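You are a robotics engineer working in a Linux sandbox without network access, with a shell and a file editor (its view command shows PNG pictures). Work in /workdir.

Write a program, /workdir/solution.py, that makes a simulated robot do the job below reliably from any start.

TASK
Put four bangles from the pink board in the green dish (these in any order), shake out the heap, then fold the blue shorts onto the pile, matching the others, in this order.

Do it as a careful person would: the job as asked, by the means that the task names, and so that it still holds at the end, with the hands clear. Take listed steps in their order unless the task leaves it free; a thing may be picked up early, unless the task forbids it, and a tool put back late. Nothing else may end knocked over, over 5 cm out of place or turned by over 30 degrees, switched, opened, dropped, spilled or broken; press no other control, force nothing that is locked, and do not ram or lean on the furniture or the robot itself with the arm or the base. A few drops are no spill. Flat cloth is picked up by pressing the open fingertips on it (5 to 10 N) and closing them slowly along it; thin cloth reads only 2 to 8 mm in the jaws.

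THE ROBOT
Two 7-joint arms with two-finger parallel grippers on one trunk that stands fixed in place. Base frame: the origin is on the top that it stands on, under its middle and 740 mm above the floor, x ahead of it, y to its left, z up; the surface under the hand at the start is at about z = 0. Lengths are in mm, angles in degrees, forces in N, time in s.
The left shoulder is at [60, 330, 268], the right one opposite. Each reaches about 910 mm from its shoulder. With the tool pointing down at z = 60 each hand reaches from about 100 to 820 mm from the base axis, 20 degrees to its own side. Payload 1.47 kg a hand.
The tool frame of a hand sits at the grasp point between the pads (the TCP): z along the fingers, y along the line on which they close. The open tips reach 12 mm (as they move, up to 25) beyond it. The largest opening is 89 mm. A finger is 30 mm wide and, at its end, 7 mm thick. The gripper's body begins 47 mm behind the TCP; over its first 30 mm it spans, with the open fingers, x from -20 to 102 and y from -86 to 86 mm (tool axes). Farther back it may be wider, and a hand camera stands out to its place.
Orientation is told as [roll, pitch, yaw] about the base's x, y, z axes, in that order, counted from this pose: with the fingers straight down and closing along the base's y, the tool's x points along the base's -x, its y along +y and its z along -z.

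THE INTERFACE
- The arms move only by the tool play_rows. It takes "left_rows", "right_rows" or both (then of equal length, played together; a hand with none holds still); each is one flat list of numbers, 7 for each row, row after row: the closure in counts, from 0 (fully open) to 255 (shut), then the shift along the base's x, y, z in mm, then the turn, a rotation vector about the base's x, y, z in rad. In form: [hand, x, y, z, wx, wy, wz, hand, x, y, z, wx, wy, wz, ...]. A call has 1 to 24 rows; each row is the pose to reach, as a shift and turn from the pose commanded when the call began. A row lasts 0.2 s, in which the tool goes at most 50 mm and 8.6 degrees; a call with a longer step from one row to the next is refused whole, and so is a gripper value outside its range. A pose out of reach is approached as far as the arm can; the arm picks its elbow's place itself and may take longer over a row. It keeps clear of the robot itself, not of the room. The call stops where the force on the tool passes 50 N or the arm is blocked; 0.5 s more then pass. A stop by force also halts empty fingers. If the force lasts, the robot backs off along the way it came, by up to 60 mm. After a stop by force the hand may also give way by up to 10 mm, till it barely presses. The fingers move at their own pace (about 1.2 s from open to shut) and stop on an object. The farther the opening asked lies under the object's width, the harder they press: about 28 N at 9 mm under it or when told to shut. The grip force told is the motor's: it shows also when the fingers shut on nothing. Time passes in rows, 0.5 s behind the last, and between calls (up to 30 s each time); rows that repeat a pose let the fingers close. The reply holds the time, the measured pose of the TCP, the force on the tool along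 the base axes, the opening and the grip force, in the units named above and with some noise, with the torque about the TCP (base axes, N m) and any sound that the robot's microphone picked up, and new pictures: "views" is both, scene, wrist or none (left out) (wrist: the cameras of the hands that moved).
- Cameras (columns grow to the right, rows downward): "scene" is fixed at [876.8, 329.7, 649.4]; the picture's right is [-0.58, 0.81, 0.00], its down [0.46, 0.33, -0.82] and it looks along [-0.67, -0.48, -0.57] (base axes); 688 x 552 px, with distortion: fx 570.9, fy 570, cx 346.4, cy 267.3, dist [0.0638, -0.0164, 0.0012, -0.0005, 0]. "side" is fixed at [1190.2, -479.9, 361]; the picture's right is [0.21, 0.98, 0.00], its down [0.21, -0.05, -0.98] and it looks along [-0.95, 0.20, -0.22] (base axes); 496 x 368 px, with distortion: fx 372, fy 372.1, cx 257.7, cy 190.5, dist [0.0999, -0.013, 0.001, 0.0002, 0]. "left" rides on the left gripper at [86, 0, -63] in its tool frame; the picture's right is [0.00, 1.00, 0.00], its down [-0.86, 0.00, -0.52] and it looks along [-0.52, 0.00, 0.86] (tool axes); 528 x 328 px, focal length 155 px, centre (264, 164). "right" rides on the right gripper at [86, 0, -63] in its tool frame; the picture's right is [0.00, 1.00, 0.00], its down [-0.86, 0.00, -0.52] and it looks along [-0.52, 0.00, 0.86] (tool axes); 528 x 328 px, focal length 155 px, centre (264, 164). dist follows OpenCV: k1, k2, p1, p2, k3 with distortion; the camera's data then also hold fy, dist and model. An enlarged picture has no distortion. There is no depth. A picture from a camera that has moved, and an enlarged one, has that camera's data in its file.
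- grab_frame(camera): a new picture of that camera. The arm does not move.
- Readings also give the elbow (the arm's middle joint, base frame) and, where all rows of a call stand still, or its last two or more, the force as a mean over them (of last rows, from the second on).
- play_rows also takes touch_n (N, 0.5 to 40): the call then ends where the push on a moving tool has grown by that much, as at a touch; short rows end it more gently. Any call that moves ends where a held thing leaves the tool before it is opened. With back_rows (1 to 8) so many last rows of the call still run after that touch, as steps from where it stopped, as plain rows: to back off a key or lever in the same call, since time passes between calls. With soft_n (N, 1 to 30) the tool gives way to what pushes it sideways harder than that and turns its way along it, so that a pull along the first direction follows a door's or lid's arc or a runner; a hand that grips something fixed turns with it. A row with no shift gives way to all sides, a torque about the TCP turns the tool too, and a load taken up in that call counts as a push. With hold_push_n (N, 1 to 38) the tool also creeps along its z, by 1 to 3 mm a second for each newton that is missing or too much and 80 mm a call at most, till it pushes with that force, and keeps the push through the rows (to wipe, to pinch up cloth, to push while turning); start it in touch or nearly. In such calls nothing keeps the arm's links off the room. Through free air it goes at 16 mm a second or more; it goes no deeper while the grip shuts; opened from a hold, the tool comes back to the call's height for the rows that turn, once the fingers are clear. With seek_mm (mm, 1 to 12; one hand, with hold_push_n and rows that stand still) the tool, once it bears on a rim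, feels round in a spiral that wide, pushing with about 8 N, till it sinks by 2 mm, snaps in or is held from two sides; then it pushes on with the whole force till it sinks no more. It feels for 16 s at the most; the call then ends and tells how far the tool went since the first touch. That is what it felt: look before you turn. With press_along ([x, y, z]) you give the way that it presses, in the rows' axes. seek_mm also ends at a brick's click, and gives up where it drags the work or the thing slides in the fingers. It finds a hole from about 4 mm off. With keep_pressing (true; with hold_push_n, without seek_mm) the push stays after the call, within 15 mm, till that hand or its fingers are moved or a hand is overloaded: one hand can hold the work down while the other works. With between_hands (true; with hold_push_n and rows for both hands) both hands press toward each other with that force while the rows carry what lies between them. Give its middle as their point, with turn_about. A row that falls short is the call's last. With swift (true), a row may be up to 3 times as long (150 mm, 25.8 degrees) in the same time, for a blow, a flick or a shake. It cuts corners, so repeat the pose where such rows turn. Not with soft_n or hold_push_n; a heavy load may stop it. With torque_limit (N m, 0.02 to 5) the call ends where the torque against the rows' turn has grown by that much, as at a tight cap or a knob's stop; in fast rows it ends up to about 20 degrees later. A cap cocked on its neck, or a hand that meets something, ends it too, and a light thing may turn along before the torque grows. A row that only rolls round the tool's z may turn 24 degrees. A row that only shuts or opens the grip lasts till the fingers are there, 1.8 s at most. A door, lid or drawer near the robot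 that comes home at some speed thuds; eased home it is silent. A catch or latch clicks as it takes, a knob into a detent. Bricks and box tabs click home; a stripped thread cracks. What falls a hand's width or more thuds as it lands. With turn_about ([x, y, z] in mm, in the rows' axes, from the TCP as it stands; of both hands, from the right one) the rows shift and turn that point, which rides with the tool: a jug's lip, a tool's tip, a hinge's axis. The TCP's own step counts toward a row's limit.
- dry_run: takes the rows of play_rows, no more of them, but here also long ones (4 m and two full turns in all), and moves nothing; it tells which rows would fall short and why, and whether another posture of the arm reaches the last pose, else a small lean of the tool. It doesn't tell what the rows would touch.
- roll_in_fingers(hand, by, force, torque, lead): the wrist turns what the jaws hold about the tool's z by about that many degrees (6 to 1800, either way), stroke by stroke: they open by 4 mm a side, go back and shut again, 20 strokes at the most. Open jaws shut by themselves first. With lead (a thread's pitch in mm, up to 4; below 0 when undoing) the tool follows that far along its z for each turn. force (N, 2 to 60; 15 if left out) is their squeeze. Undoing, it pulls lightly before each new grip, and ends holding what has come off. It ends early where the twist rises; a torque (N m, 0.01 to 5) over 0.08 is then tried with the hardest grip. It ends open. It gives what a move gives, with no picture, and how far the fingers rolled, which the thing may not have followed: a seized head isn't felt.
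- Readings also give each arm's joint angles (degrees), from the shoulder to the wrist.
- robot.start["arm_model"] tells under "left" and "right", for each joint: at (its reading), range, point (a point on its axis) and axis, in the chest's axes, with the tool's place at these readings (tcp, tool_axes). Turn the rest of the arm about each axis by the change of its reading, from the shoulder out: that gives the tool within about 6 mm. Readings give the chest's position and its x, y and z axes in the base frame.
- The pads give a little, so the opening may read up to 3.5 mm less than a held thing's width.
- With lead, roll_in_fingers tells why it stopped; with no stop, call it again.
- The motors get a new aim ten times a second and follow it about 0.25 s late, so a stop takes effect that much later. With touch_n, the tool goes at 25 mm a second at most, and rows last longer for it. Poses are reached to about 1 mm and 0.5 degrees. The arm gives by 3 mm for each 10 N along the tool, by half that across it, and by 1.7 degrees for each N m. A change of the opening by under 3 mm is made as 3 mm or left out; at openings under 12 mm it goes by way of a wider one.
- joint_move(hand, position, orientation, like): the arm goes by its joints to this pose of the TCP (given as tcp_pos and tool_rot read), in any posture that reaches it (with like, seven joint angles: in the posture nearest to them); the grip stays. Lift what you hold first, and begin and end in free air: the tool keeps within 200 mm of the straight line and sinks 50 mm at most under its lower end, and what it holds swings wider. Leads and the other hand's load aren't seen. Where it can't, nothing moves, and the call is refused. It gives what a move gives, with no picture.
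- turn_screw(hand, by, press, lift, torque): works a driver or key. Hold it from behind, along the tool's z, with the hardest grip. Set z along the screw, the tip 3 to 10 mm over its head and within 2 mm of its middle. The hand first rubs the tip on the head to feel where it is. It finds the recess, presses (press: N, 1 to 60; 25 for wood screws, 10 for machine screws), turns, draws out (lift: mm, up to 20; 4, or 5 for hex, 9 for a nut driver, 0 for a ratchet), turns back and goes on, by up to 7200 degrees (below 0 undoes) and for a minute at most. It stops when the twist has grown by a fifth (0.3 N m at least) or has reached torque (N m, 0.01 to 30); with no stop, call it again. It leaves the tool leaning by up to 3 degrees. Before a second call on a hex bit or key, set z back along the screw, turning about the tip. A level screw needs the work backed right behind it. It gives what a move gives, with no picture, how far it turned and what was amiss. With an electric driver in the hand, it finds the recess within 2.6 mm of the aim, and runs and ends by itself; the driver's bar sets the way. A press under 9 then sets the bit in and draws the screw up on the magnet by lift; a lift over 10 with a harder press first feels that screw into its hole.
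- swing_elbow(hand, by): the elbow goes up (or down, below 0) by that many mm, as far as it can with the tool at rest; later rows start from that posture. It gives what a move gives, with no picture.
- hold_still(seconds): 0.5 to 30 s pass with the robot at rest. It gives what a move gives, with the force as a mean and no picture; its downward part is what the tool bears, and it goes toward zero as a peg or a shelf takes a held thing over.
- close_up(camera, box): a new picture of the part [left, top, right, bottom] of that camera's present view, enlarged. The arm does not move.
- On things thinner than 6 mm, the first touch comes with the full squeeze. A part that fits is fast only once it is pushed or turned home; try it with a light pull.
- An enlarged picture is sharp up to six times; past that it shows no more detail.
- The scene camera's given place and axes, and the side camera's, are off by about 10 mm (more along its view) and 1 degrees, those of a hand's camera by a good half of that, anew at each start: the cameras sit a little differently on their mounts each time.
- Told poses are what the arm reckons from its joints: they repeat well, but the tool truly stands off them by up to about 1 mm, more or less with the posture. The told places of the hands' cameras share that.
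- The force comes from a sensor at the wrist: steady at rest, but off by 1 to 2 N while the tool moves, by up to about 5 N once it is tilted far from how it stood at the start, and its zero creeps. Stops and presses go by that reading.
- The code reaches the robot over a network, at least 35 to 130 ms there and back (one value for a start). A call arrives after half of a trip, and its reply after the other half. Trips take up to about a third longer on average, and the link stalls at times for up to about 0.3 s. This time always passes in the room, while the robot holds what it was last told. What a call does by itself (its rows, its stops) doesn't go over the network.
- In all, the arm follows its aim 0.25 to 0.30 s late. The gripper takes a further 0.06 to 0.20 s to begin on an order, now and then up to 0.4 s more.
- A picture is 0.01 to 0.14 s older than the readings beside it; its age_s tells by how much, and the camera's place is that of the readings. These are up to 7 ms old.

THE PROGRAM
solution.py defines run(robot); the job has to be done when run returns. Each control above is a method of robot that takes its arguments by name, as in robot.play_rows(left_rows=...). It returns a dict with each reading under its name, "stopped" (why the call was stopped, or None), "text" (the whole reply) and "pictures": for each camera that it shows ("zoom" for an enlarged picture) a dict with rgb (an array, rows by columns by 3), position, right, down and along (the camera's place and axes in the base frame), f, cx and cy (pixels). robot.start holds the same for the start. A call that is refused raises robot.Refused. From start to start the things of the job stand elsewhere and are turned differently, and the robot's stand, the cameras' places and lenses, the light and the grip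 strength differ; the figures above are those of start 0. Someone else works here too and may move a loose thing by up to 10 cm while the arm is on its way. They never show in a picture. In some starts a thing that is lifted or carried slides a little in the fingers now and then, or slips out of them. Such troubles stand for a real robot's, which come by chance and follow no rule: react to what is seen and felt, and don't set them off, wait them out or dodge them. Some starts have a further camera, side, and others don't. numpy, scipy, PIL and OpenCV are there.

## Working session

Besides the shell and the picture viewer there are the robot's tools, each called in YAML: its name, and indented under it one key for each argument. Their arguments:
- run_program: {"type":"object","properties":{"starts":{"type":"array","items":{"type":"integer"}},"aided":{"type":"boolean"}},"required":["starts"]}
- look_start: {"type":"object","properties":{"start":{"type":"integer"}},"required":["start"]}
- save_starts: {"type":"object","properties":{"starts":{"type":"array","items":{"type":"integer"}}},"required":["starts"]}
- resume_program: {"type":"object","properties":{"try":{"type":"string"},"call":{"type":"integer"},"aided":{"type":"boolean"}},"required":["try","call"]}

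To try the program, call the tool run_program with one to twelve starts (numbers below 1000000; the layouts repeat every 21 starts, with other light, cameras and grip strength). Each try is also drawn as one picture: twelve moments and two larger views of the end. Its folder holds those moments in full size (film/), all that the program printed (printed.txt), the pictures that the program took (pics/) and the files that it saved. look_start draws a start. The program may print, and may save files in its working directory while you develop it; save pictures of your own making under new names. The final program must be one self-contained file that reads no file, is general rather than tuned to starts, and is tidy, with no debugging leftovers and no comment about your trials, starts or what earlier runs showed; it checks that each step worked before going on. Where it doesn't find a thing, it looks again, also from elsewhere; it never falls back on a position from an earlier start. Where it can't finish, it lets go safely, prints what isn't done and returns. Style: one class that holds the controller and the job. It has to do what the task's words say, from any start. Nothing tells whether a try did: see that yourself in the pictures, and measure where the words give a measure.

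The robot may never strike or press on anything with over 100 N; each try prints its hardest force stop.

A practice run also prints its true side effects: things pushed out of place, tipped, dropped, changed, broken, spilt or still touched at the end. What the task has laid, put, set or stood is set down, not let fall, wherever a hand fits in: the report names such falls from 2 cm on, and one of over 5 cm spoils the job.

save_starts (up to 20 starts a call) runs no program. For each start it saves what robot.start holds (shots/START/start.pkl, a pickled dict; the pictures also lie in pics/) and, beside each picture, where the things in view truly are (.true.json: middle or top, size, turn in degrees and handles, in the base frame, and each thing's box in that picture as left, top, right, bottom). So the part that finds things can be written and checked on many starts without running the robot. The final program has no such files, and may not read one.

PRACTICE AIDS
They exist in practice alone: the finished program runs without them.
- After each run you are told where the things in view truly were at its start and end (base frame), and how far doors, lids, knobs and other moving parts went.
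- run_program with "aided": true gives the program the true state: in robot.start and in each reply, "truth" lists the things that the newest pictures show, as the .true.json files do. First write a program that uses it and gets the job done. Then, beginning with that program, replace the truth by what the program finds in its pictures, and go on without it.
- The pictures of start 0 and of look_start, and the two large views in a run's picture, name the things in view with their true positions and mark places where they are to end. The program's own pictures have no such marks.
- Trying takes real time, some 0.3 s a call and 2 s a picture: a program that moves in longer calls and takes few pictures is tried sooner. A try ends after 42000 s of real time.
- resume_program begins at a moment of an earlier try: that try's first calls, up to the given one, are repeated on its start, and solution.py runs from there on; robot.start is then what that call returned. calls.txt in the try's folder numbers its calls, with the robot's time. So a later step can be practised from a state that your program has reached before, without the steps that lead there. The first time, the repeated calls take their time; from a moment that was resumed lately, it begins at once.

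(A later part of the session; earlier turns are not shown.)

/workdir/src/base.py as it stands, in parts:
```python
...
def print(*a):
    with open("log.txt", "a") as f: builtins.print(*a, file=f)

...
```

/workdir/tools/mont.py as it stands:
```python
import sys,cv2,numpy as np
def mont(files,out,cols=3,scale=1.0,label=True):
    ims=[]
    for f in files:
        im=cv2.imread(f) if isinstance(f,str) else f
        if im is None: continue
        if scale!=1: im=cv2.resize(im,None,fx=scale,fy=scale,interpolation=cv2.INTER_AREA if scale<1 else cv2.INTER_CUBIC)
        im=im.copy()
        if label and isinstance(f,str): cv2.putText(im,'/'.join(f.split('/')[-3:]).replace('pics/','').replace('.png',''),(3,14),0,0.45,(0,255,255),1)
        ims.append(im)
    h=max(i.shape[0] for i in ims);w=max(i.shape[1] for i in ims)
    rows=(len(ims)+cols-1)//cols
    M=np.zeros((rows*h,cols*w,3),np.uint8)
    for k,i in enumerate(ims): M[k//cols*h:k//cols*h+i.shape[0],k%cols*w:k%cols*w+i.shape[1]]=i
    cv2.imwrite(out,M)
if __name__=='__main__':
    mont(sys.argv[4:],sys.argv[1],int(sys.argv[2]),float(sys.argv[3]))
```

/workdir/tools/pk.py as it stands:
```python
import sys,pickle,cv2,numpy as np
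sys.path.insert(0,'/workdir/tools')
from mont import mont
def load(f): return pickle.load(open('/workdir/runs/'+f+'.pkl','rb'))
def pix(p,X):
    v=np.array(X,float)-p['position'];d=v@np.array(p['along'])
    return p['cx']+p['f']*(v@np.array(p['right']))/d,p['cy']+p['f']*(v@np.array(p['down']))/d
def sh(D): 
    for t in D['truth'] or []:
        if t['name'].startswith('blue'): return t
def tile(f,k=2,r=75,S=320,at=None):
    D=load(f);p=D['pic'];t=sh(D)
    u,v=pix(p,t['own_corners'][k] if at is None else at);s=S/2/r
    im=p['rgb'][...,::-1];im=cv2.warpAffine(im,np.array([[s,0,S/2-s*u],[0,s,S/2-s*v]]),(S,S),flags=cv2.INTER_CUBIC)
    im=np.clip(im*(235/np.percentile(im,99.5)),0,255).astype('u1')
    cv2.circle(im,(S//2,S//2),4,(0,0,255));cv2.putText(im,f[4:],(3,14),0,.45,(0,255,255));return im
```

View /workdir/tmp/a.png

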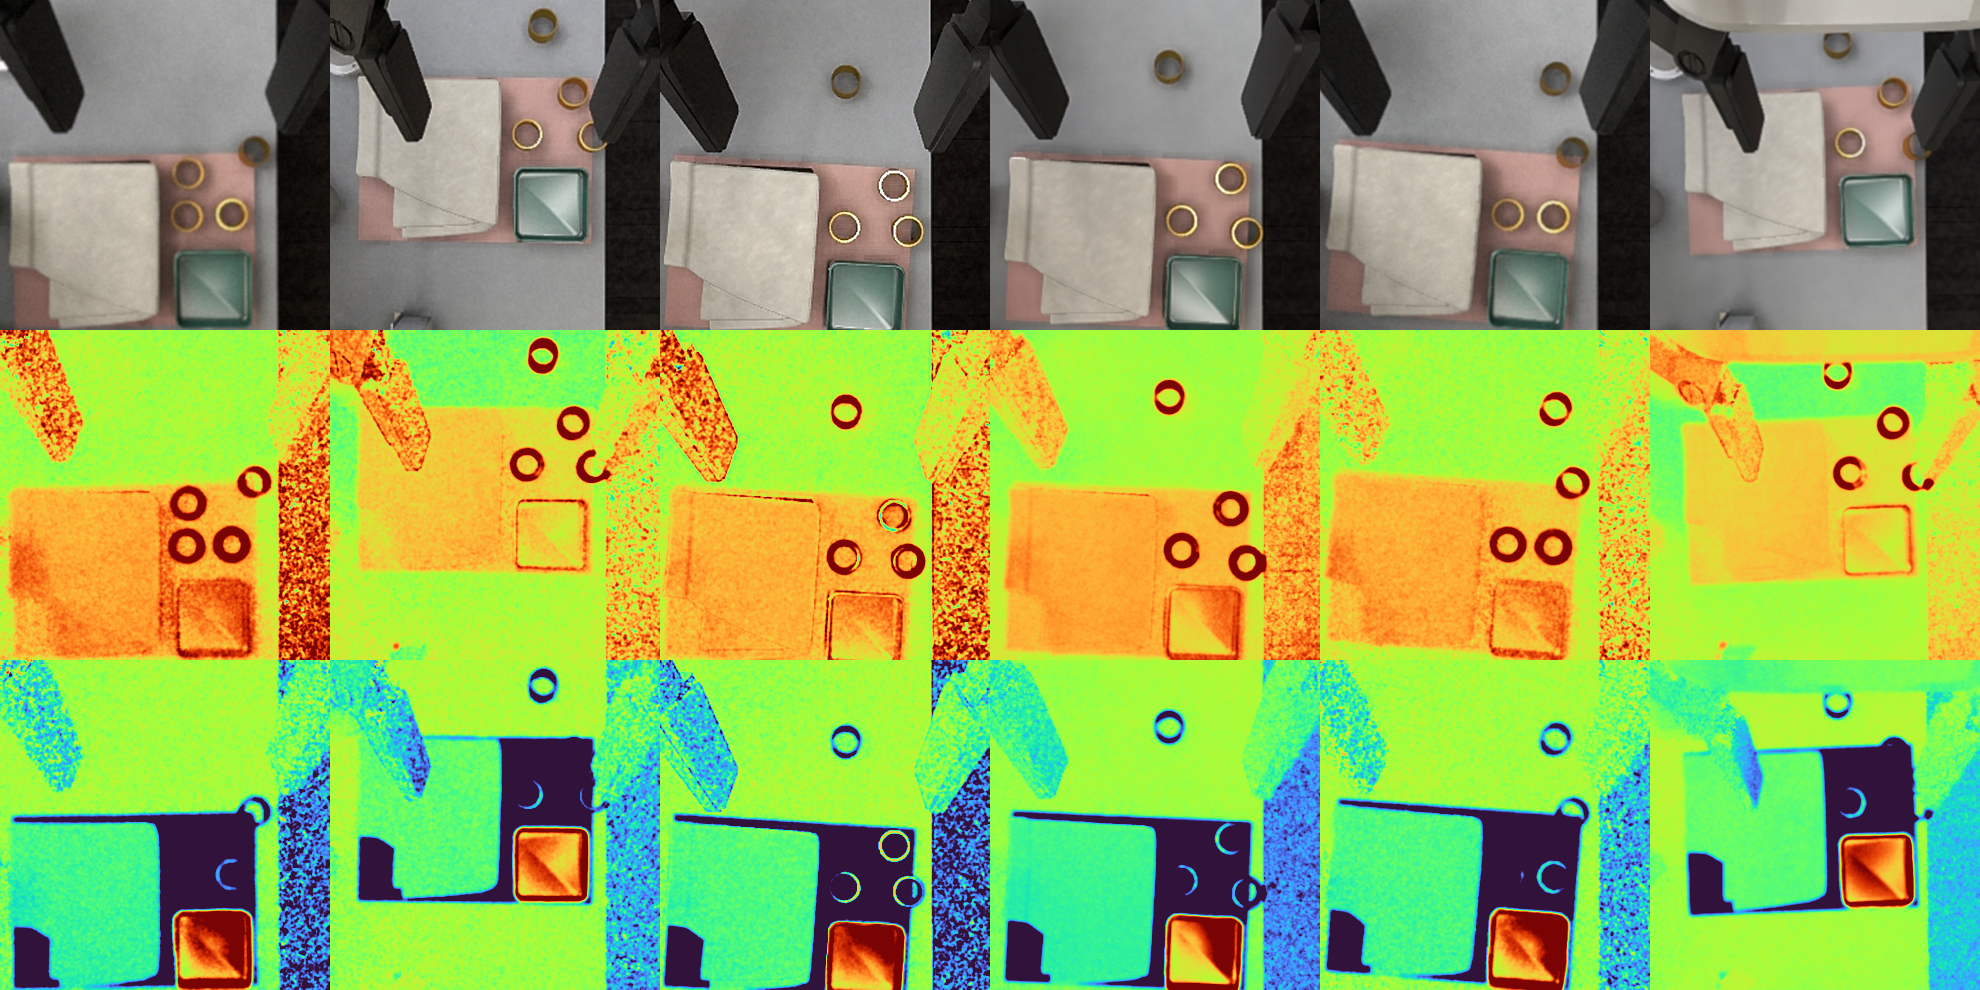

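```bash
cd /workdir; python3 - <<'E'
import sys;sys.path.insert(0,'/workdir/tools')
from pk import *
np.set_printoptions(precision=2,suppress=True)
for s in (1,12):
  for n in ('hang1','hang2','heap'):
    D=load(f'023_start{s}/{n}');p=D['pic'];print(s,n,p['position'],p['along'],D['pose']['left' if n!='heap' else 'right'][0],p['age_s'])
import glob
for s in (1,4,9):
  for n in ('board0','board1','heap','flat','hang0','hang2'):
    try: im=load(f'023_start{s}/{n}')['pic']['rgb'].astype(float)
    except: continue
    l=im.mean(2);m=l>.45*np.percentile(l,95);c=im[m]/l[m,None];med=np.median(c,0)
    print(s,n,med,np.median(l[m]))
E
cat runs/022_start1/pics/037_zoom.json; echo; cat runs/022_start1/pics/036_scene.json; echo; awk '{printf "%s:%.1f ", $1, $2-p; p=$2} END{print ""}' runs/023_start1/calls.txt; grep "^h t\|^lay" runs/023_start1/log.txt | cut -c1-190
```

```text
1 hang1 [ 543.1 -177.7  488.6] [-0.45 -0.6  -0.66] [ 514.6 -215.7  392.3] 0.025
1 hang2 [ 371.6 -257.3  527.5] [-0.   -0.33 -0.94] [ 370.1 -249.6  420.3] 0.045
1 heap [ 223.8 -655.4  358. ] [-0.  0. -1.] [ 182.9 -654.6  259.6] 0.029
12 hang1 [ 542.6 -175.7  487. ] [-0.46 -0.6  -0.66] [ 514.4 -215.4  391. ] 0.073
12 hang2 [ 370.3 -256.1  528.7] [ 0.   -0.32 -0.95] [ 370.1 -249.8  422. ] 0.088
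12 heap [ 230.4 -738.4  359.3] [-0.  0. -1.] [ 188.6 -737.8  260.9] 0.092
1 board0 [1.03 1.02 0.95] 91.33333333333333
1 board1 [1.04 1.02 0.94] 94.0
1 heap [1.02 1.02 0.96] 90.0
1 flat [1.03 1.02 0.95] 90.66666666666667
1 hang0 [1.05 1.02 0.93] 126.66666666666667
1 hang2 [1.04 1.01 0.94] 136.33333333333334
4 board0 [1.09 1.   0.91] 122.0
4 board1 [1.11 1.01 0.89] 117.0
4 heap [1.1  1.01 0.9 ] 114.33333333333333
4 hang0 [1.07 1.   0.92] 137.0
4 hang2 [1.07 1.   0.93] 134.33333333333334
9 board0 [0.98 1.01 1.01] 146.0
9 board1 [0.99 1.01 1.  ] 146.0
9 heap [0.98 1.01 1.01] 121.33333333333333
{"position": [1043.0, -297.1, 742.2], "right": [0.0867, 0.9962, 0.0], "down": [0.6397, -0.0557, -0.7666], "along": [-0.7637, 0.0665, -0.6421], "f": 3560.3, "cx": 1467.9, "cy": 254.6, "age_s": 0.071}
{"position": [1043.0, -297.1, 742.2], "right": [0.0867, 0.9962, 0.0], "down": [0.6397, -0.0557, -0.7666], "along": [-0.7637, 0.0665, -0.6421], "f": 497.6, "cx": 346.4, "cy": 267.3, "fy": 496.8, "dist": [0.0638, -0.0164, 0.0012, -0.0005, 0], "model": "radial", "age_s": 0.065}
1:3.9 2:2.5 3:0.1 4:3.2 5:0.1 6:4.3 7:1.9 8:1.3 9:1.5 10:1.1 11:2.1 12:1.1 13:1.2 14:1.1 15:1.1 16:3.0 17:1.3 18:1.5 19:1.1 20:2.0 21:1.1 22:1.5 23:1.3 24:1.3 25:1.3 26:1.3 27:1.5 28:1.1 29:1.4 30:1.1 31:1.6 32:1.3 33:1.1 34:2.9 35:1.4 36:1.5 37:1.1 38:1.3 39:1.1 40:1.4 41:1.3 42:1.2 43:0.1 44:2.5 45:0.1 46:3.4 47:2.1 48:0.1 49:3.3 50:0.1 51:1.9 52:2.0 53:7.6 54:1.3 55:2.9 56:3.6 57:0.1 58:2.1 59:0.2 60:2.2 61:0.1 62:2.0 63:0.1 64:1.3 65:1.5 66:0.1 67:3.0 68:0.1 69:2.9 70:0.9 71:2.2 72:0.2 73:2.7 74:1.9 75:2.3 76:2.1 77:2.0 78:1.3 79:2.9 80:0.1 81:0.2 82:3.2 83:1.6 84:2.6 85:8.3 86:2.6 87:2.8 88:1.2 89:2.7 90:7.9 91:2.2 92:3.1 93:0.1 94:0.2 95:1.1 96:4.3 97:1.9 98:0.2 99:1.5 100:1.3 101:3.7 102:2.3 103:0.2 104:0.1 
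lay t=118.2 | l p[659, -239, 500] f[-0.4, -3.5, -2.4] g3.0/28 q[59, 45, -36, 46, 52, 34, -51] | r p[615, -573, 499] f[0.3, 3.4, -1.4] g3.7/28 q[10, 3, -36, 84, 6, 59, -47]
lay t=120.1 | l p[674, -240, 300] f[-0.3, -4.3, -2.2] g3.0/28 q[58, 48, -20, 64, 79, 12, -87] | r p[627, -575, 301] f[0.7, 4.2, -1.0] g3.7/28 q[9, 6, -34, 114, 12, 27, -52]
lay t=122.4 | l p[454, -206, 132] f[0.3, -3.8, -1.6] g3.0/28 q[64, 29, -9, 106, 92, 12, -108] | r p[405, -546, 130] f[1.9, 3.5, -0.9] g3.7/28 q[7, -11, -41, 147, -4, 33, -62]
lay t=124.5 | l p[228, -176, 45] f[0.9, -1.6, -0.4] g3.0/28 q[86, 24, -11, 124, 139, 9, -150] | r p[180, -514, 40] f[1.2, 1.5, 0.9] g3.7/28 q[-28, -31, -43, 177, -39, 34, -67]
h t=166.1 | l p[243, -325, 180] f[1.0, 0.1, -1.8] g8.1/9 q[28, 37, 49, 106, -8, 15, 56] | r p[557, -401, 177] f[-1.1, -0.1, -0.4] g3.0/28 q[-4, 9, -4, 114, 1, 56, 5]
h t=169.2 | l p[253, -160, 370] f[1.7, -0.3, -1.8] g8.1/9 q[-50, 24, 121, 117, -1, 46, 54] | r p[569, -238, 370] f[-1.6, 0.2, -1.5] g3.0/28 q[6, 9, 4, 83, 0, 88, 24]
h t=170.6 | l p[248, -130, 345] f[1.5, -0.1, -1.7] g8.1/9 q[-55, 26, 125, 122, -6, 49, 57] | r p[564, -207, 345] f[-1.4, 0.3, -1.2] g3.0/28 q[9, 8, 6, 88, -1, 84, 28]
h t=174.9 | l p[238, -330, 130] f[0.5, -0.3, -0.8] g7.8/9 q[39, 42, 41, 93, -20, 33, 65] | r p[550, -423, 130] f[-0.7, 0.2, -0.2] g3.0/28 q[-14, 15, -8, 118, 39, 57, -30]
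h t=176.8 | l p[237, -385, 43] f[0.3, -0.4, 0.8] g7.8/9 q[52, 61, 34, 69, -24, 41, 63] | r p[544, -495, 42] f[-1.4, 0.4, -0.1] g3.0/28 q[-31, 37, -6, 106, 55, 71, -53]
```

```bash
cd /workdir; cat > src/job.py <<'E'
"""Put the bangles in the dish, shake out the shorts and fold them onto the pile.

Lengths are in mm and angles in degrees, in the robot's base frame.
"""
from itertools import combinations

import cv2
import numpy as np
from scipy.optimize import least_squares
from scipy.spatial.transform import Rotation

HANDS = ("left", "right")
SHOULDER = {"left": np.array([60.0, 330.0]), "right": np.array([60.0, -330.0])}
DOWN = np.diag([-1.0, 1.0, -1.0])
UP = np.array([0.0, 0.0, 1.0])
OPEN = 89.0
CAMERA_LEAN = 31.0

BANGLES = 4
RING_RADIUS = 26.5
RING_HEIGHT = 14.0
DISH_SIDE = 145.0
DISH_HEIGHT = 20.0
PILE_TOP = 43.0
PILE_LENGTH = 280.0


def unit(angle):
    return np.array([np.cos(np.radians(angle)), np.sin(np.radians(angle)), 0.0])


def heading(vector):
    return float(np.degrees(np.arctan2(vector[1], vector[0])))


def wrap(angle, middle=0.0, period=360.0):
    return (angle - middle + period / 2) % period + middle - period / 2


def at(point, z):
    return np.array([point[0], point[1], z], float)


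def apart(a, b):
    return float(np.hypot(a[0] - b[0], a[1] - b[1]))


def tool(spin, lean=0.0, toward=0.0):
    """A hand pointing down, turned by spin, its fingers then leant toward a heading."""
    tilt = Rotation.from_rotvec(unit(toward - 90) * np.radians(lean))
    return (tilt * Rotation.from_euler("z", spin, degrees=True)).as_matrix() @ DOWN


class Job:
    def __init__(self, robot):
        self.robot = robot
        self.now = robot.start
        self.opening = {hand: OPEN for hand in HANDS}
        self.mount = np.zeros(6)
        self.white = {}
        self.landmarks = []
        self.sightings = []
        self.dish = None
        self.pile = None

    # Readings

    def position(self, hand):
        return np.array(self.now[hand + "_tcp_pos"], float)

    def rotation(self, hand):
        turn = Rotation.from_euler("xyz", self.now[hand + "_tool_rot"], degrees=True)
        return turn.as_matrix() @ DOWN

    def force(self, hand):
        return np.array(self.now[hand + "_force"], float)

    def gap(self, hand):
        return self.now[hand + "_finger_gap"]

    def holds(self, hand):
        return self.opening[hand] == 0 and self.gap(hand) > 0.8

    def require_hold(self, *hands):
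        for hand in hands:
            if not self.holds(hand):
                raise RuntimeError(f"the {hand} hand holds nothing")

    # Motion

    @staticmethod
    def counts(opening):
        return float(np.clip(255 * (1 - opening / OPEN), 0, 255))

    @staticmethod
    def between(start, goal, step, turn):
        """Poses from start to goal, for the same hands, no more than step and turn apart."""
        spans = {hand: (goal[hand][0] - p, Rotation.from_matrix(goal[hand][1] @ r.T).as_rotvec())
                 for hand, (p, r) in start.items()}
        count = max(max(np.linalg.norm(shift) / step, np.degrees(np.linalg.norm(w)) / turn)
                    for shift, w in spans.values())
        count = max(1, int(np.ceil(count)))
        return [{hand: (start[hand][0] + shift * k / count,
                        Rotation.from_rotvec(w * k / count).as_matrix() @ start[hand][1])
                 for hand, (shift, w) in spans.items()} for k in range(1, count + 1)]

    def poses(self, hands):
        return {hand: (self.position(hand), self.rotation(hand)) for hand in hands}

    def play(self, poses, **options):
        rows = {}
        for hand, (p0, r0) in self.poses(poses[0]).items():
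            rows[hand + "_rows"] = [
                float(value) for pose in poses
                for value in (self.counts(self.opening[hand]), *(pose[hand][0] - p0),
                              *Rotation.from_matrix(pose[hand][1] @ r0.T).as_rotvec())]
        self.now = self.robot.play_rows(views="none", **rows, **options)
        return self.now["stopped"]

    def follow(self, waypoints, step=48.0, rest=0, **options):
        """Go through waypoints, each a dict of hand: (position, rotation or None).

        With touch_n, tell whether something was touched; any other stop is an error.
        """
        last = self.poses(waypoints[0])
        path = []
        for waypoint in waypoints:
            goal = {hand: (np.array(p, float), last[hand][1] if r is None else r)
                    for hand, (p, r) in waypoint.items()}
            path += self.between(last, goal, step, 8.3)
            last = goal
        path += [last] * rest
        while path:
            bridge = self.between(self.poses(last), path[0], 49.5, 8.5)[:-1][:12]
            count = 24 - len(bridge)
            if len(bridge) == 12:
                raise RuntimeError("a pose is out of reach")
            stopped = self.play(bridge + path[:count], **options)
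            if stopped and "touch_n" in options and "changed by" in stopped:
                return True
            if stopped:
                raise RuntimeError(stopped)
            path = path[count:]
        return False

    def move(self, hand, position, rotation=None, **options):
        return self.follow([{hand: (position, rotation)}], **options)

    def shift(self, hand, by, **options):
        return self.move(hand, self.position(hand) + by, **options)

    def travel(self, hand, position, spin, lean=0.0, toward=0.0, rest=1):
        """Go through free air to a pose, ending with the elbow up and the wrist unflipped."""
        rotation = tool(spin, lean, toward)
        joints = self.now[hand + "_joint angles"]
        if abs(joints[2]) > 30 or abs(joints[4]) > 80 or joints[5] < 10:
            bearing = heading(np.array(position[:2]) - SHOULDER[hand])
            sign = 1 if hand == "right" else -1
            like = [sign * bearing, 0, 0, 110, 0, 70, sign * wrap(bearing + 180 - spin)]
            angles = Rotation.from_matrix(rotation @ DOWN).as_euler("xyz", degrees=True)
            try:
                self.now = self.robot.joint_move(hand=hand, position=[float(v) for v in position],
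                                                 orientation=angles.tolist(), like=like)
            except self.robot.Refused as refusal:
                print("going straight, as the joint move was refused:", refusal)
        self.follow(self.turning_way(hand, position, spin, rotation), rest=rest)

    def turning_way(self, hand, position, spin, rotation):
        """Waypoints to a pose which turn the hand the way round that its wrist allows."""
        axis = self.rotation(hand)[:, 1]
        present = wrap(heading(axis) - 90, 135)
        way = [{hand: (position, rotation)}]
        if abs(spin - present) > 150:
            way.insert(0, {hand: ((self.position(hand) + position) / 2, tool((spin + present) / 2))})
        return way

    def jaws(self, hands, *openings, **options):
        row = [float(value) for opening in openings
               for value in (self.counts(opening), 0, 0, 0, 0, 0, 0)]
        self.opening.update({hand: openings[-1] for hand in hands})
        self.now = self.robot.play_rows(views="none", **{hand + "_rows": row for hand in hands},
                                        **options)

    def squeeze(self, hands, **options):
        """Shut on cloth, and again where it gave way and left the grip weak."""
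        for _ in range(4):
            self.jaws(hands, 5.0, 0.0, **options)
            hands = [hand for hand in hands
                     if self.holds(hand) and self.now[hand + "_grasp_force"] < 16]
            if not hands:
                return

    def pinch(self, targets, opening, height=0.0):
        """Press the open fingertips on cloth and gather it; targets is hand: (point, rotation)."""
        self.opening.update({hand: opening for hand in targets})
        self.follow([{hand: (at(p, height + z), r) for hand, (p, r) in targets.items()}
                     for z in (100, 52)], step=40)
        for hand, (point, rotation) in targets.items():
            if apart(self.position(hand), point) > 12:
                raise RuntimeError(f"the {hand} hand does not reach the cloth")
            if not self.move(hand, at(point, 4), rotation, step=10, touch_n=4):
                raise RuntimeError(f"the {hand} hand felt no cloth")
        self.squeeze(list(targets), hold_push_n=7)
        self.require_hold(*targets)

    # Pictures

    def view(self, hand, box=None):
        """A picture of a hand's camera, balanced so that the table is a grey of 1."""
        if box is None:
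            picture = self.robot.grab_frame(camera=hand)["pictures"][hand]
        else:
            picture = self.robot.close_up(camera=hand, box=box)["pictures"]["zoom"]
        return self.prepare(picture, hand, self.rotation(hand))

    def prepare(self, picture, hand, rotation):
        rgb = picture["rgb"].astype(np.float32)
        smooth = cv2.blur(rgb, (5, 5))[::4, ::4].reshape(-1, 3) + 1
        light = smooth.mean(axis=1)
        bright = light > 0.45 * np.percentile(light, 95)
        light, tints = light[bright], (smooth / light[:, None])[bright]
        white = self.white.setdefault(hand, np.median(tints, axis=0))
        grey = np.abs(tints - white).sum(axis=1) < 0.08
        if grey.mean() > 0.15:
            white, light = np.median(tints[grey], axis=0), light[grey]
        return {"rgb": rgb / (white * np.median(light)).astype(np.float32),
                "origin": np.array(picture["position"], float),
                "axes": np.array([picture[k] for k in ("right", "down", "along")], float).T,
                "focal": picture["f"], "centre": np.array([picture["cx"], picture["cy"]]),
                "hand": rotation if hand == "right" else None}

    def camera(self, view, mount=None):
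        """The camera's place and axes, with what is known about its mount put right."""
        if view["hand"] is None:
            return view["origin"], view["axes"]
        mount = self.mount if mount is None else mount
        turn = Rotation.from_rotvec(view["hand"] @ np.radians(mount[3:])).as_matrix()
        return view["origin"] + view["hand"] @ mount[:3], turn @ view["axes"]

    def pixels(self, view, points, mount=None):
        origin, axes = self.camera(view, mount)
        local = (np.asarray(points) - origin) @ axes
        return view["centre"] + view["focal"] * local[..., :2] / np.maximum(local[..., 2:], 1e-3)

    def rays(self, view, pixels):
        origin, axes = self.camera(view)
        local = (np.asarray(pixels, float) - view["centre"]) / view["focal"]
        rays = np.concatenate([local, np.ones_like(local[..., :1])], axis=-1) @ axes.T
        return origin, rays / np.linalg.norm(rays, axis=-1, keepdims=True)

    def plan(self, view, middle, reach, z):
        """The level plane at height z, a pixel to the mm, x along the rows; and its first point."""
        corner = np.array(middle[:2], float) - reach
        x, y = np.meshgrid(*(np.arange(2 * reach) + c for c in corner))
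        pixels = self.pixels(view, np.stack([x, y, np.full_like(x, z)], axis=-1))
        image = cv2.remap(view["rgb"], pixels.astype(np.float32), None, cv2.INTER_LINEAR)
        return image, corner

    @staticmethod
    def colours(image, blur=1.0):
        """Brightness, and the shares by which green exceeds blue and red."""
        red, green, blue = cv2.split(cv2.GaussianBlur(image, (0, 0), blur))
        total = red + green + blue + 0.15
        return total / 3, (green - blue) / total, (green - red) / total

    @classmethod
    def denim(cls, image, blur=1.0):
        light, over_blue, over_red = cls.colours(image, blur)
        return (light > 0.13) & (over_red - over_blue > 0.065) & (over_blue < -0.02)

    @staticmethod
    def border(mask, least):
        """The outline of the largest patch of a mask, or None if it is under least pixels."""
        found = cv2.findContours(mask.astype(np.uint8), cv2.RETR_EXTERNAL, cv2.CHAIN_APPROX_NONE)[0]
        largest = max(found, key=cv2.contourArea, default=None)
        if largest is None or cv2.contourArea(largest) < least:
            return None
        return largest[:, 0].astype(float)

    def overlook(self, point, height, spin=180.0):
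        """Look straight down on a point with the right hand's camera."""
        self.opening["right"] = OPEN
        self.travel("right", at(point, height) - 41 * unit(spin - 180), spin, CAMERA_LEAN, spin - 180)
        return self.view("right")

    # The things on the board

    def find_rings(self, view, middle, reach):
        image, corner = self.plan(view, middle, reach, RING_HEIGHT)
        light, over_blue, over_red = self.colours(image)
        gold = np.clip((over_blue - 0.045) / 0.04, 0, 1) * (light > 0.2) * (over_red < 0.01)
        gold = gold.astype(np.float32)
        wide = cv2.dilate(gold, cv2.getStructuringElement(cv2.MORPH_ELLIPSE, (9, 9)))
        offsets = [np.round(RING_RADIUS * unit(a)[:2]).astype(int) for a in range(0, 360, 15)]
        around = sum(np.roll(wide, offset, axis=(0, 1)) for offset in offsets) / len(offsets)
        radius = np.hypot(*np.mgrid[-40:41, -40:41])
        kernel = np.exp(-0.5 * ((radius - RING_RADIUS) / 5) ** 2).astype(np.float32)
        match = cv2.filter2D(gold, -1, kernel / kernel.sum())
        match *= (around > 0.75) & (cv2.blur(gold, (11, 11)) < 0.5)
        rings = []
        while match.max() > 0.15:
            row, column = np.unravel_index(match.argmax(), match.shape)
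            rings.append(at(corner + [column, row], RING_HEIGHT))
            cv2.circle(match, (int(column), int(row)), 36, 0, -1)
        return rings

    def find_dish(self, view, middle, reach):
        image, corner = self.plan(view, middle, reach, DISH_HEIGHT)
        light, over_blue, over_red = self.colours(image)
        green = ((over_red > 0.035) & (over_blue > -0.005) & (light > 0.16)).astype(np.uint8)
        green = cv2.morphologyEx(green, cv2.MORPH_OPEN, np.ones((3, 3), np.uint8))
        joined = cv2.dilate(green, np.ones((25, 25), np.uint8))
        count, labels = cv2.connectedComponents(joined)
        for label in range(1, count):
            points = np.argwhere((labels == label) & (green > 0))[:, ::-1].astype(np.float32)
            centre, sides, angle = cv2.minAreaRect(points)
            if all(DISH_SIDE - 10 < side < DISH_SIDE + 25 for side in sides):
                return at(corner + centre, DISH_HEIGHT), wrap(angle, 0, 90)
        return None

    def find_pile(self, view, middle, reach):
        """The corner where the top garment's two folds meet, and the heading of its long edge."""
        image, corner = self.plan(view, middle, reach, PILE_TOP - 5)
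        light, over_blue, over_red = self.colours(image, 2.0)
        cream = (light > 0.6) & (over_blue > 0.014) & (over_red > -0.04) & (over_red < 0.01)
        cream = cv2.morphologyEx(cream.astype(np.uint8), cv2.MORPH_OPEN, np.ones((15, 15), np.uint8))
        outline = self.border(cream, 45000)
        if outline is None:
            return None
        outline = outline + corner
        angle = wrap(cv2.minAreaRect(outline.astype(np.float32))[2], 0, 90)
        for _ in range(3):
            along, across = outline @ unit(angle)[:2], outline @ unit(angle + 90)[:2]
            front, side = np.percentile(along, 95), np.percentile(across, 5)
            on_front = (along > front - 14) & (across > side + 25) & (across < side + 210)
            on_side = (across < side + 14) & (along < front - 25) & (along > front - 240)
            if min(on_front.sum(), on_side.sum()) < 90:
                return None
            slopes = (np.polyfit(along[on_side], across[on_side], 1)[0],
                      -np.polyfit(across[on_front], along[on_front], 1)[0])
            point = (np.median(along[on_front]) * unit(angle)
                     + np.median(across[on_side]) * unit(angle + 90))
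            angle += np.degrees(np.mean(slopes))
        return point, angle

    def note(self, view, points):
        """Add sightings of things at rest and refit the right camera's mount to all of them."""
        bare = {**view, "rgb": None}
        for point in points:
            known = [k for k, mark in enumerate(self.landmarks) if apart(mark, point) < 28]
            if not known:
                self.landmarks.append(point)
            index = known[0] if known else len(self.landmarks) - 1
            self.sightings.append((bare, index, self.pixels(view, point)))
        if not self.sightings:
            return
        marks = np.array(self.landmarks)

        def misfit(x):
            places = x[6:].reshape(-1, 3)
            errors = [(self.pixels(seen, places[k], x[:6]) - pixel) / seen["focal"] * 350
                      for seen, k, pixel in self.sightings]
            return np.concatenate([*errors, x[:3] / 6, x[3:6] / 0.7, (places - marks)[:, 2] / 3])

        start = np.concatenate([self.mount, marks.ravel()])
        self.mount = least_squares(misfit, start, loss="soft_l1", f_scale=1.5, max_nfev=25).x[:6]
E
cat > tmp/p2.py <<'E'
import sys,time;sys.path[:0]=['/workdir/tools','/workdir/src']
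from pk import *
from job import *
np.set_printoptions(precision=1,suppress=True)
class R: start={}
def V(j,f,h='right'):
    D=load(f);return j.prepare(D['pic'],h,D['pose'][h][1]),D
if __name__=='__main__':
  for s in(1,2,4,6,9,12):
    j=Job(R);vs=[V(j,f'023_start{s}/{n}') for n in('board0','board1')]
    T=vs[0][1]['truth'];B=np.array([t['centre'] for t in T if t['name'].startswith('bangle')]);Dh=[t for t in T if t['name'].startswith('green')][0];P=[t for t in T if t['name'].startswith('folded cream')][0]
    pc=np.array(P['centre'])+140*unit(P['yaw']-90)-159.5*unit(P['yaw'])
    for rep in range(2):
      for v,D in vs:
        t0=time.process_time()
        r=j.find_rings(v,(400,-100),380);d=j.find_dish(v,(400,-100),380);p=j.find_pile(v,(300,0),330)
        print(s,rep,[(x-B[np.argmin([apart(x,b) for b in B])])[:2] for x in r],'dish',d and ((d[0]-Dh['centre'])[:2],round(d[1]-Dh['yaw']+90,1)),'pile',p and ((p[0]-pc)[:2],round(p[1]-P['yaw']+90,1)),'%.2f'%(time.process_time()-t0))
        if rep==0: j.note(v,r+[d[0]])
      if rep==0:print('   mount',j.mount)
E
python3 tmp/p2.py | sed 's/array//g; s/np.float64//g'
```

```text
1 0 [([2., 6.]), ([-3.,  4.]), ([3., 0.]), ([-3.,  3.]), ([222., 235.])] dish (([-1., 11.]), 1.0) pile (([-4.9,  0.7]), (0.1)) 0.12
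1 0 [([6., 0.]), ([ 1., -1.]), ([ 2., -3.]), ([ 5., -4.])] dish (([4. , 7.8]), -0.1) pile (([-3.9, -2.4]), (-0.3)) 0.09
   mount [ 4.1  1.1  3.8  0.1 -0.2  0.1]
1 1 [([6., 5.]), ([2., 3.]), ([ 6., -1.]), ([2., 2.]), ([225., 235.])] dish (([3.5, 9.8]), -0.2) pile (([-0.9,  0.6]), (0.0)) 0.09
1 1 [([6., 4.]), ([2., 3.]), ([2., 1.]), ([5., 0.])] dish (([ 3.5, 11. ]), 1.0) pile (([-3.7,  1.6]), (-0.6)) 0.09
2 0 [([-1., -2.]), ([-1.,  1.])] dish (([-1.1,  1.6]), -0.3) pile (([-2.8,  9.5]), (0.9)) 0.09
2 0 [([ 5., -2.]), ([3., 4.]), ([ 3., -3.]), ([ 5., -1.])] dish (([ 4.5, -0.5]), -1.0) pile None 0.09
   mount [ 4.4 -0.3  3.9  0.2 -0.5  0.2]
2 1 [([1., 0.]), ([1., 4.])] dish (([1.5, 3. ]), -1.0) pile (([ 0.5, 11.8]), (1.0)) 0.09
2 1 [([3., 1.]), ([1., 5.]), ([1., 0.]), ([3., 1.])] dish (([2.5, 2. ]), -1.0) pile None 0.08
4 0 [([ 5., 16.]), ([10., 16.]), ([5., 7.])] dish (([ 7.3, 24.4]), -1.5) pile (([-0.5, 11.6]), (-0.5)) 0.09
4 0 [([-2.,  6.]), ([-8.,  2.]), ([-10.,   7.])] dish (([-5.7, 13.5]), -1.0) pile (([-12.3,   6.9]), (-0.3)) 0.08
   mount [ 0.   5.6  0.7 -0.5 -0.4 -0.4]
4 1 [([2., 5.]), ([6., 4.]), ([ 3., -3.])] dish (([ 3.6, 11.4]), -0.6) pile (([-2.9,  1.8]), (-0.4)) 0.09
4 1 [([8., 4.]), ([ 2., -2.]), ([1., 4.])] dish (([4.1, 9.9]), -0.1) pile (([-2.3,  4.5]), (-0.2)) 0.08
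6 0 [([ 3., 10.]), ([-1.,  9.]), ([3., 7.]), ([-2.,  4.])] dish (([ 1.2, 15. ]), -0.8) pile (([-5.1,  7.6]), (-0.4)) 0.08
6 0 [([-1.,  0.]), ([-6.,  0.]), ([-1., -5.]), ([-7., -4.])] dish (([-3.5,  5.1]), -0.5) pile (([-11.1,  -2.8]), (-1.0)) 0.08
   mount [ 2.2  6.1  2.8 -0.  -0.1 -0.1]
6 1 [([4., 3.]), ([1., 2.]), ([5., 0.]), ([ 0., -3.])] dish (([2.9, 7. ]), -0.8) pile (([-2.6,  0.4]), (-0.4)) 0.08
6 1 [([5., 2.]), ([0., 2.]), ([ 5., -2.]), ([ 0., -1.])] dish (([2.7, 6.7]), -0.3) pile (([-4.2, -0.2]), (-0.9)) 0.08
9 0 [([ 3., 13.]), ([-2., 12.]), ([4., 5.]), ([2., 0.])] dish (([ 0.4, 19.4]), 0.5) pile (([-8. ,  6.6]), (-0.5)) 0.09
9 0 [([0., 0.]), ([6., 1.]), ([ 5., -6.]), ([  2., -10.])] dish (([ 2.4, 10. ]), 0.1) pile (([-9.5, -5.5]), (-1.4)) 0.09
   mount [ 5.1  4.8  5.3  0.1 -0.2  0. ]
9 1 [([8., 8.]), ([4., 6.]), ([9., 1.]), ([ 8., -3.])] dish (([ 6.2, 13.5]), -0.0) pile (([-2. ,  1.6]), (-0.6)) 0.09
9 1 [([4., 6.]), ([10.,  7.]), ([9., 1.]), ([ 7., -3.])] dish (([ 6.2, 15.1]), 0.2) pile (([-4.7,  0.9]), (-1.4)) 0.08
12 0 [([ 1., -8.]), ([-1., -9.]), ([0., 0.])] dish (([ 1.3, -8.3]), -0.6) pile None 0.09
12 0 [([4., 4.]), ([3., 0.])] dish (([7.8, 1.2]), 0.3) pile None 0.09
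   mount [-0.9 -2.3 -1.   0.4 -0.1  0.3]
12 1 [([-1., -1.]), ([-3., -3.]), ([-2.,  7.])] dish (([-0.7, -1.5]), -0.6) pile None 0.10
12 1 [([-2.,  2.]), ([-3., -3.])] dish (([ 1.3, -1.1]), 0.3) pile None 0.10
```

```bash
cd /workdir; ls; ls runs; wc -l src/*.py
```

```text
pics
runs
shots
solution.py
src
start0
tmp
tools
002_start1
003_start0
004_start0
005_start0
005_start16
005_start2
005_start3
006_start16
006_start2
006_start3
007_start1
007_start16
007_start3
007_start4
008_start1
008_start16
008_start3
008_start4
008_start7
008_start9
009_start1
010_start1
011_start1
011_start12
011_start17
011_start2
011_start3
011_start7
012_start1
013_start1
014_start1
015_start1
016_start1
017_start1
018_start1
019_start1
020_start1
021_start1
022_start1
023_start1
023_start12
023_start2
023_start4
023_start6
023_start9
  353 src/base.py
   17 src/e1.py
   22 src/e10.py
   18 src/e2.py
   19 src/e3.py
   45 src/e4.py
   52 src/e5.py
   50 src/e6.py
    8 src/e7.py
   34 src/e8.py
   23 src/e9.py
  366 src/job.py
 1007 total
```

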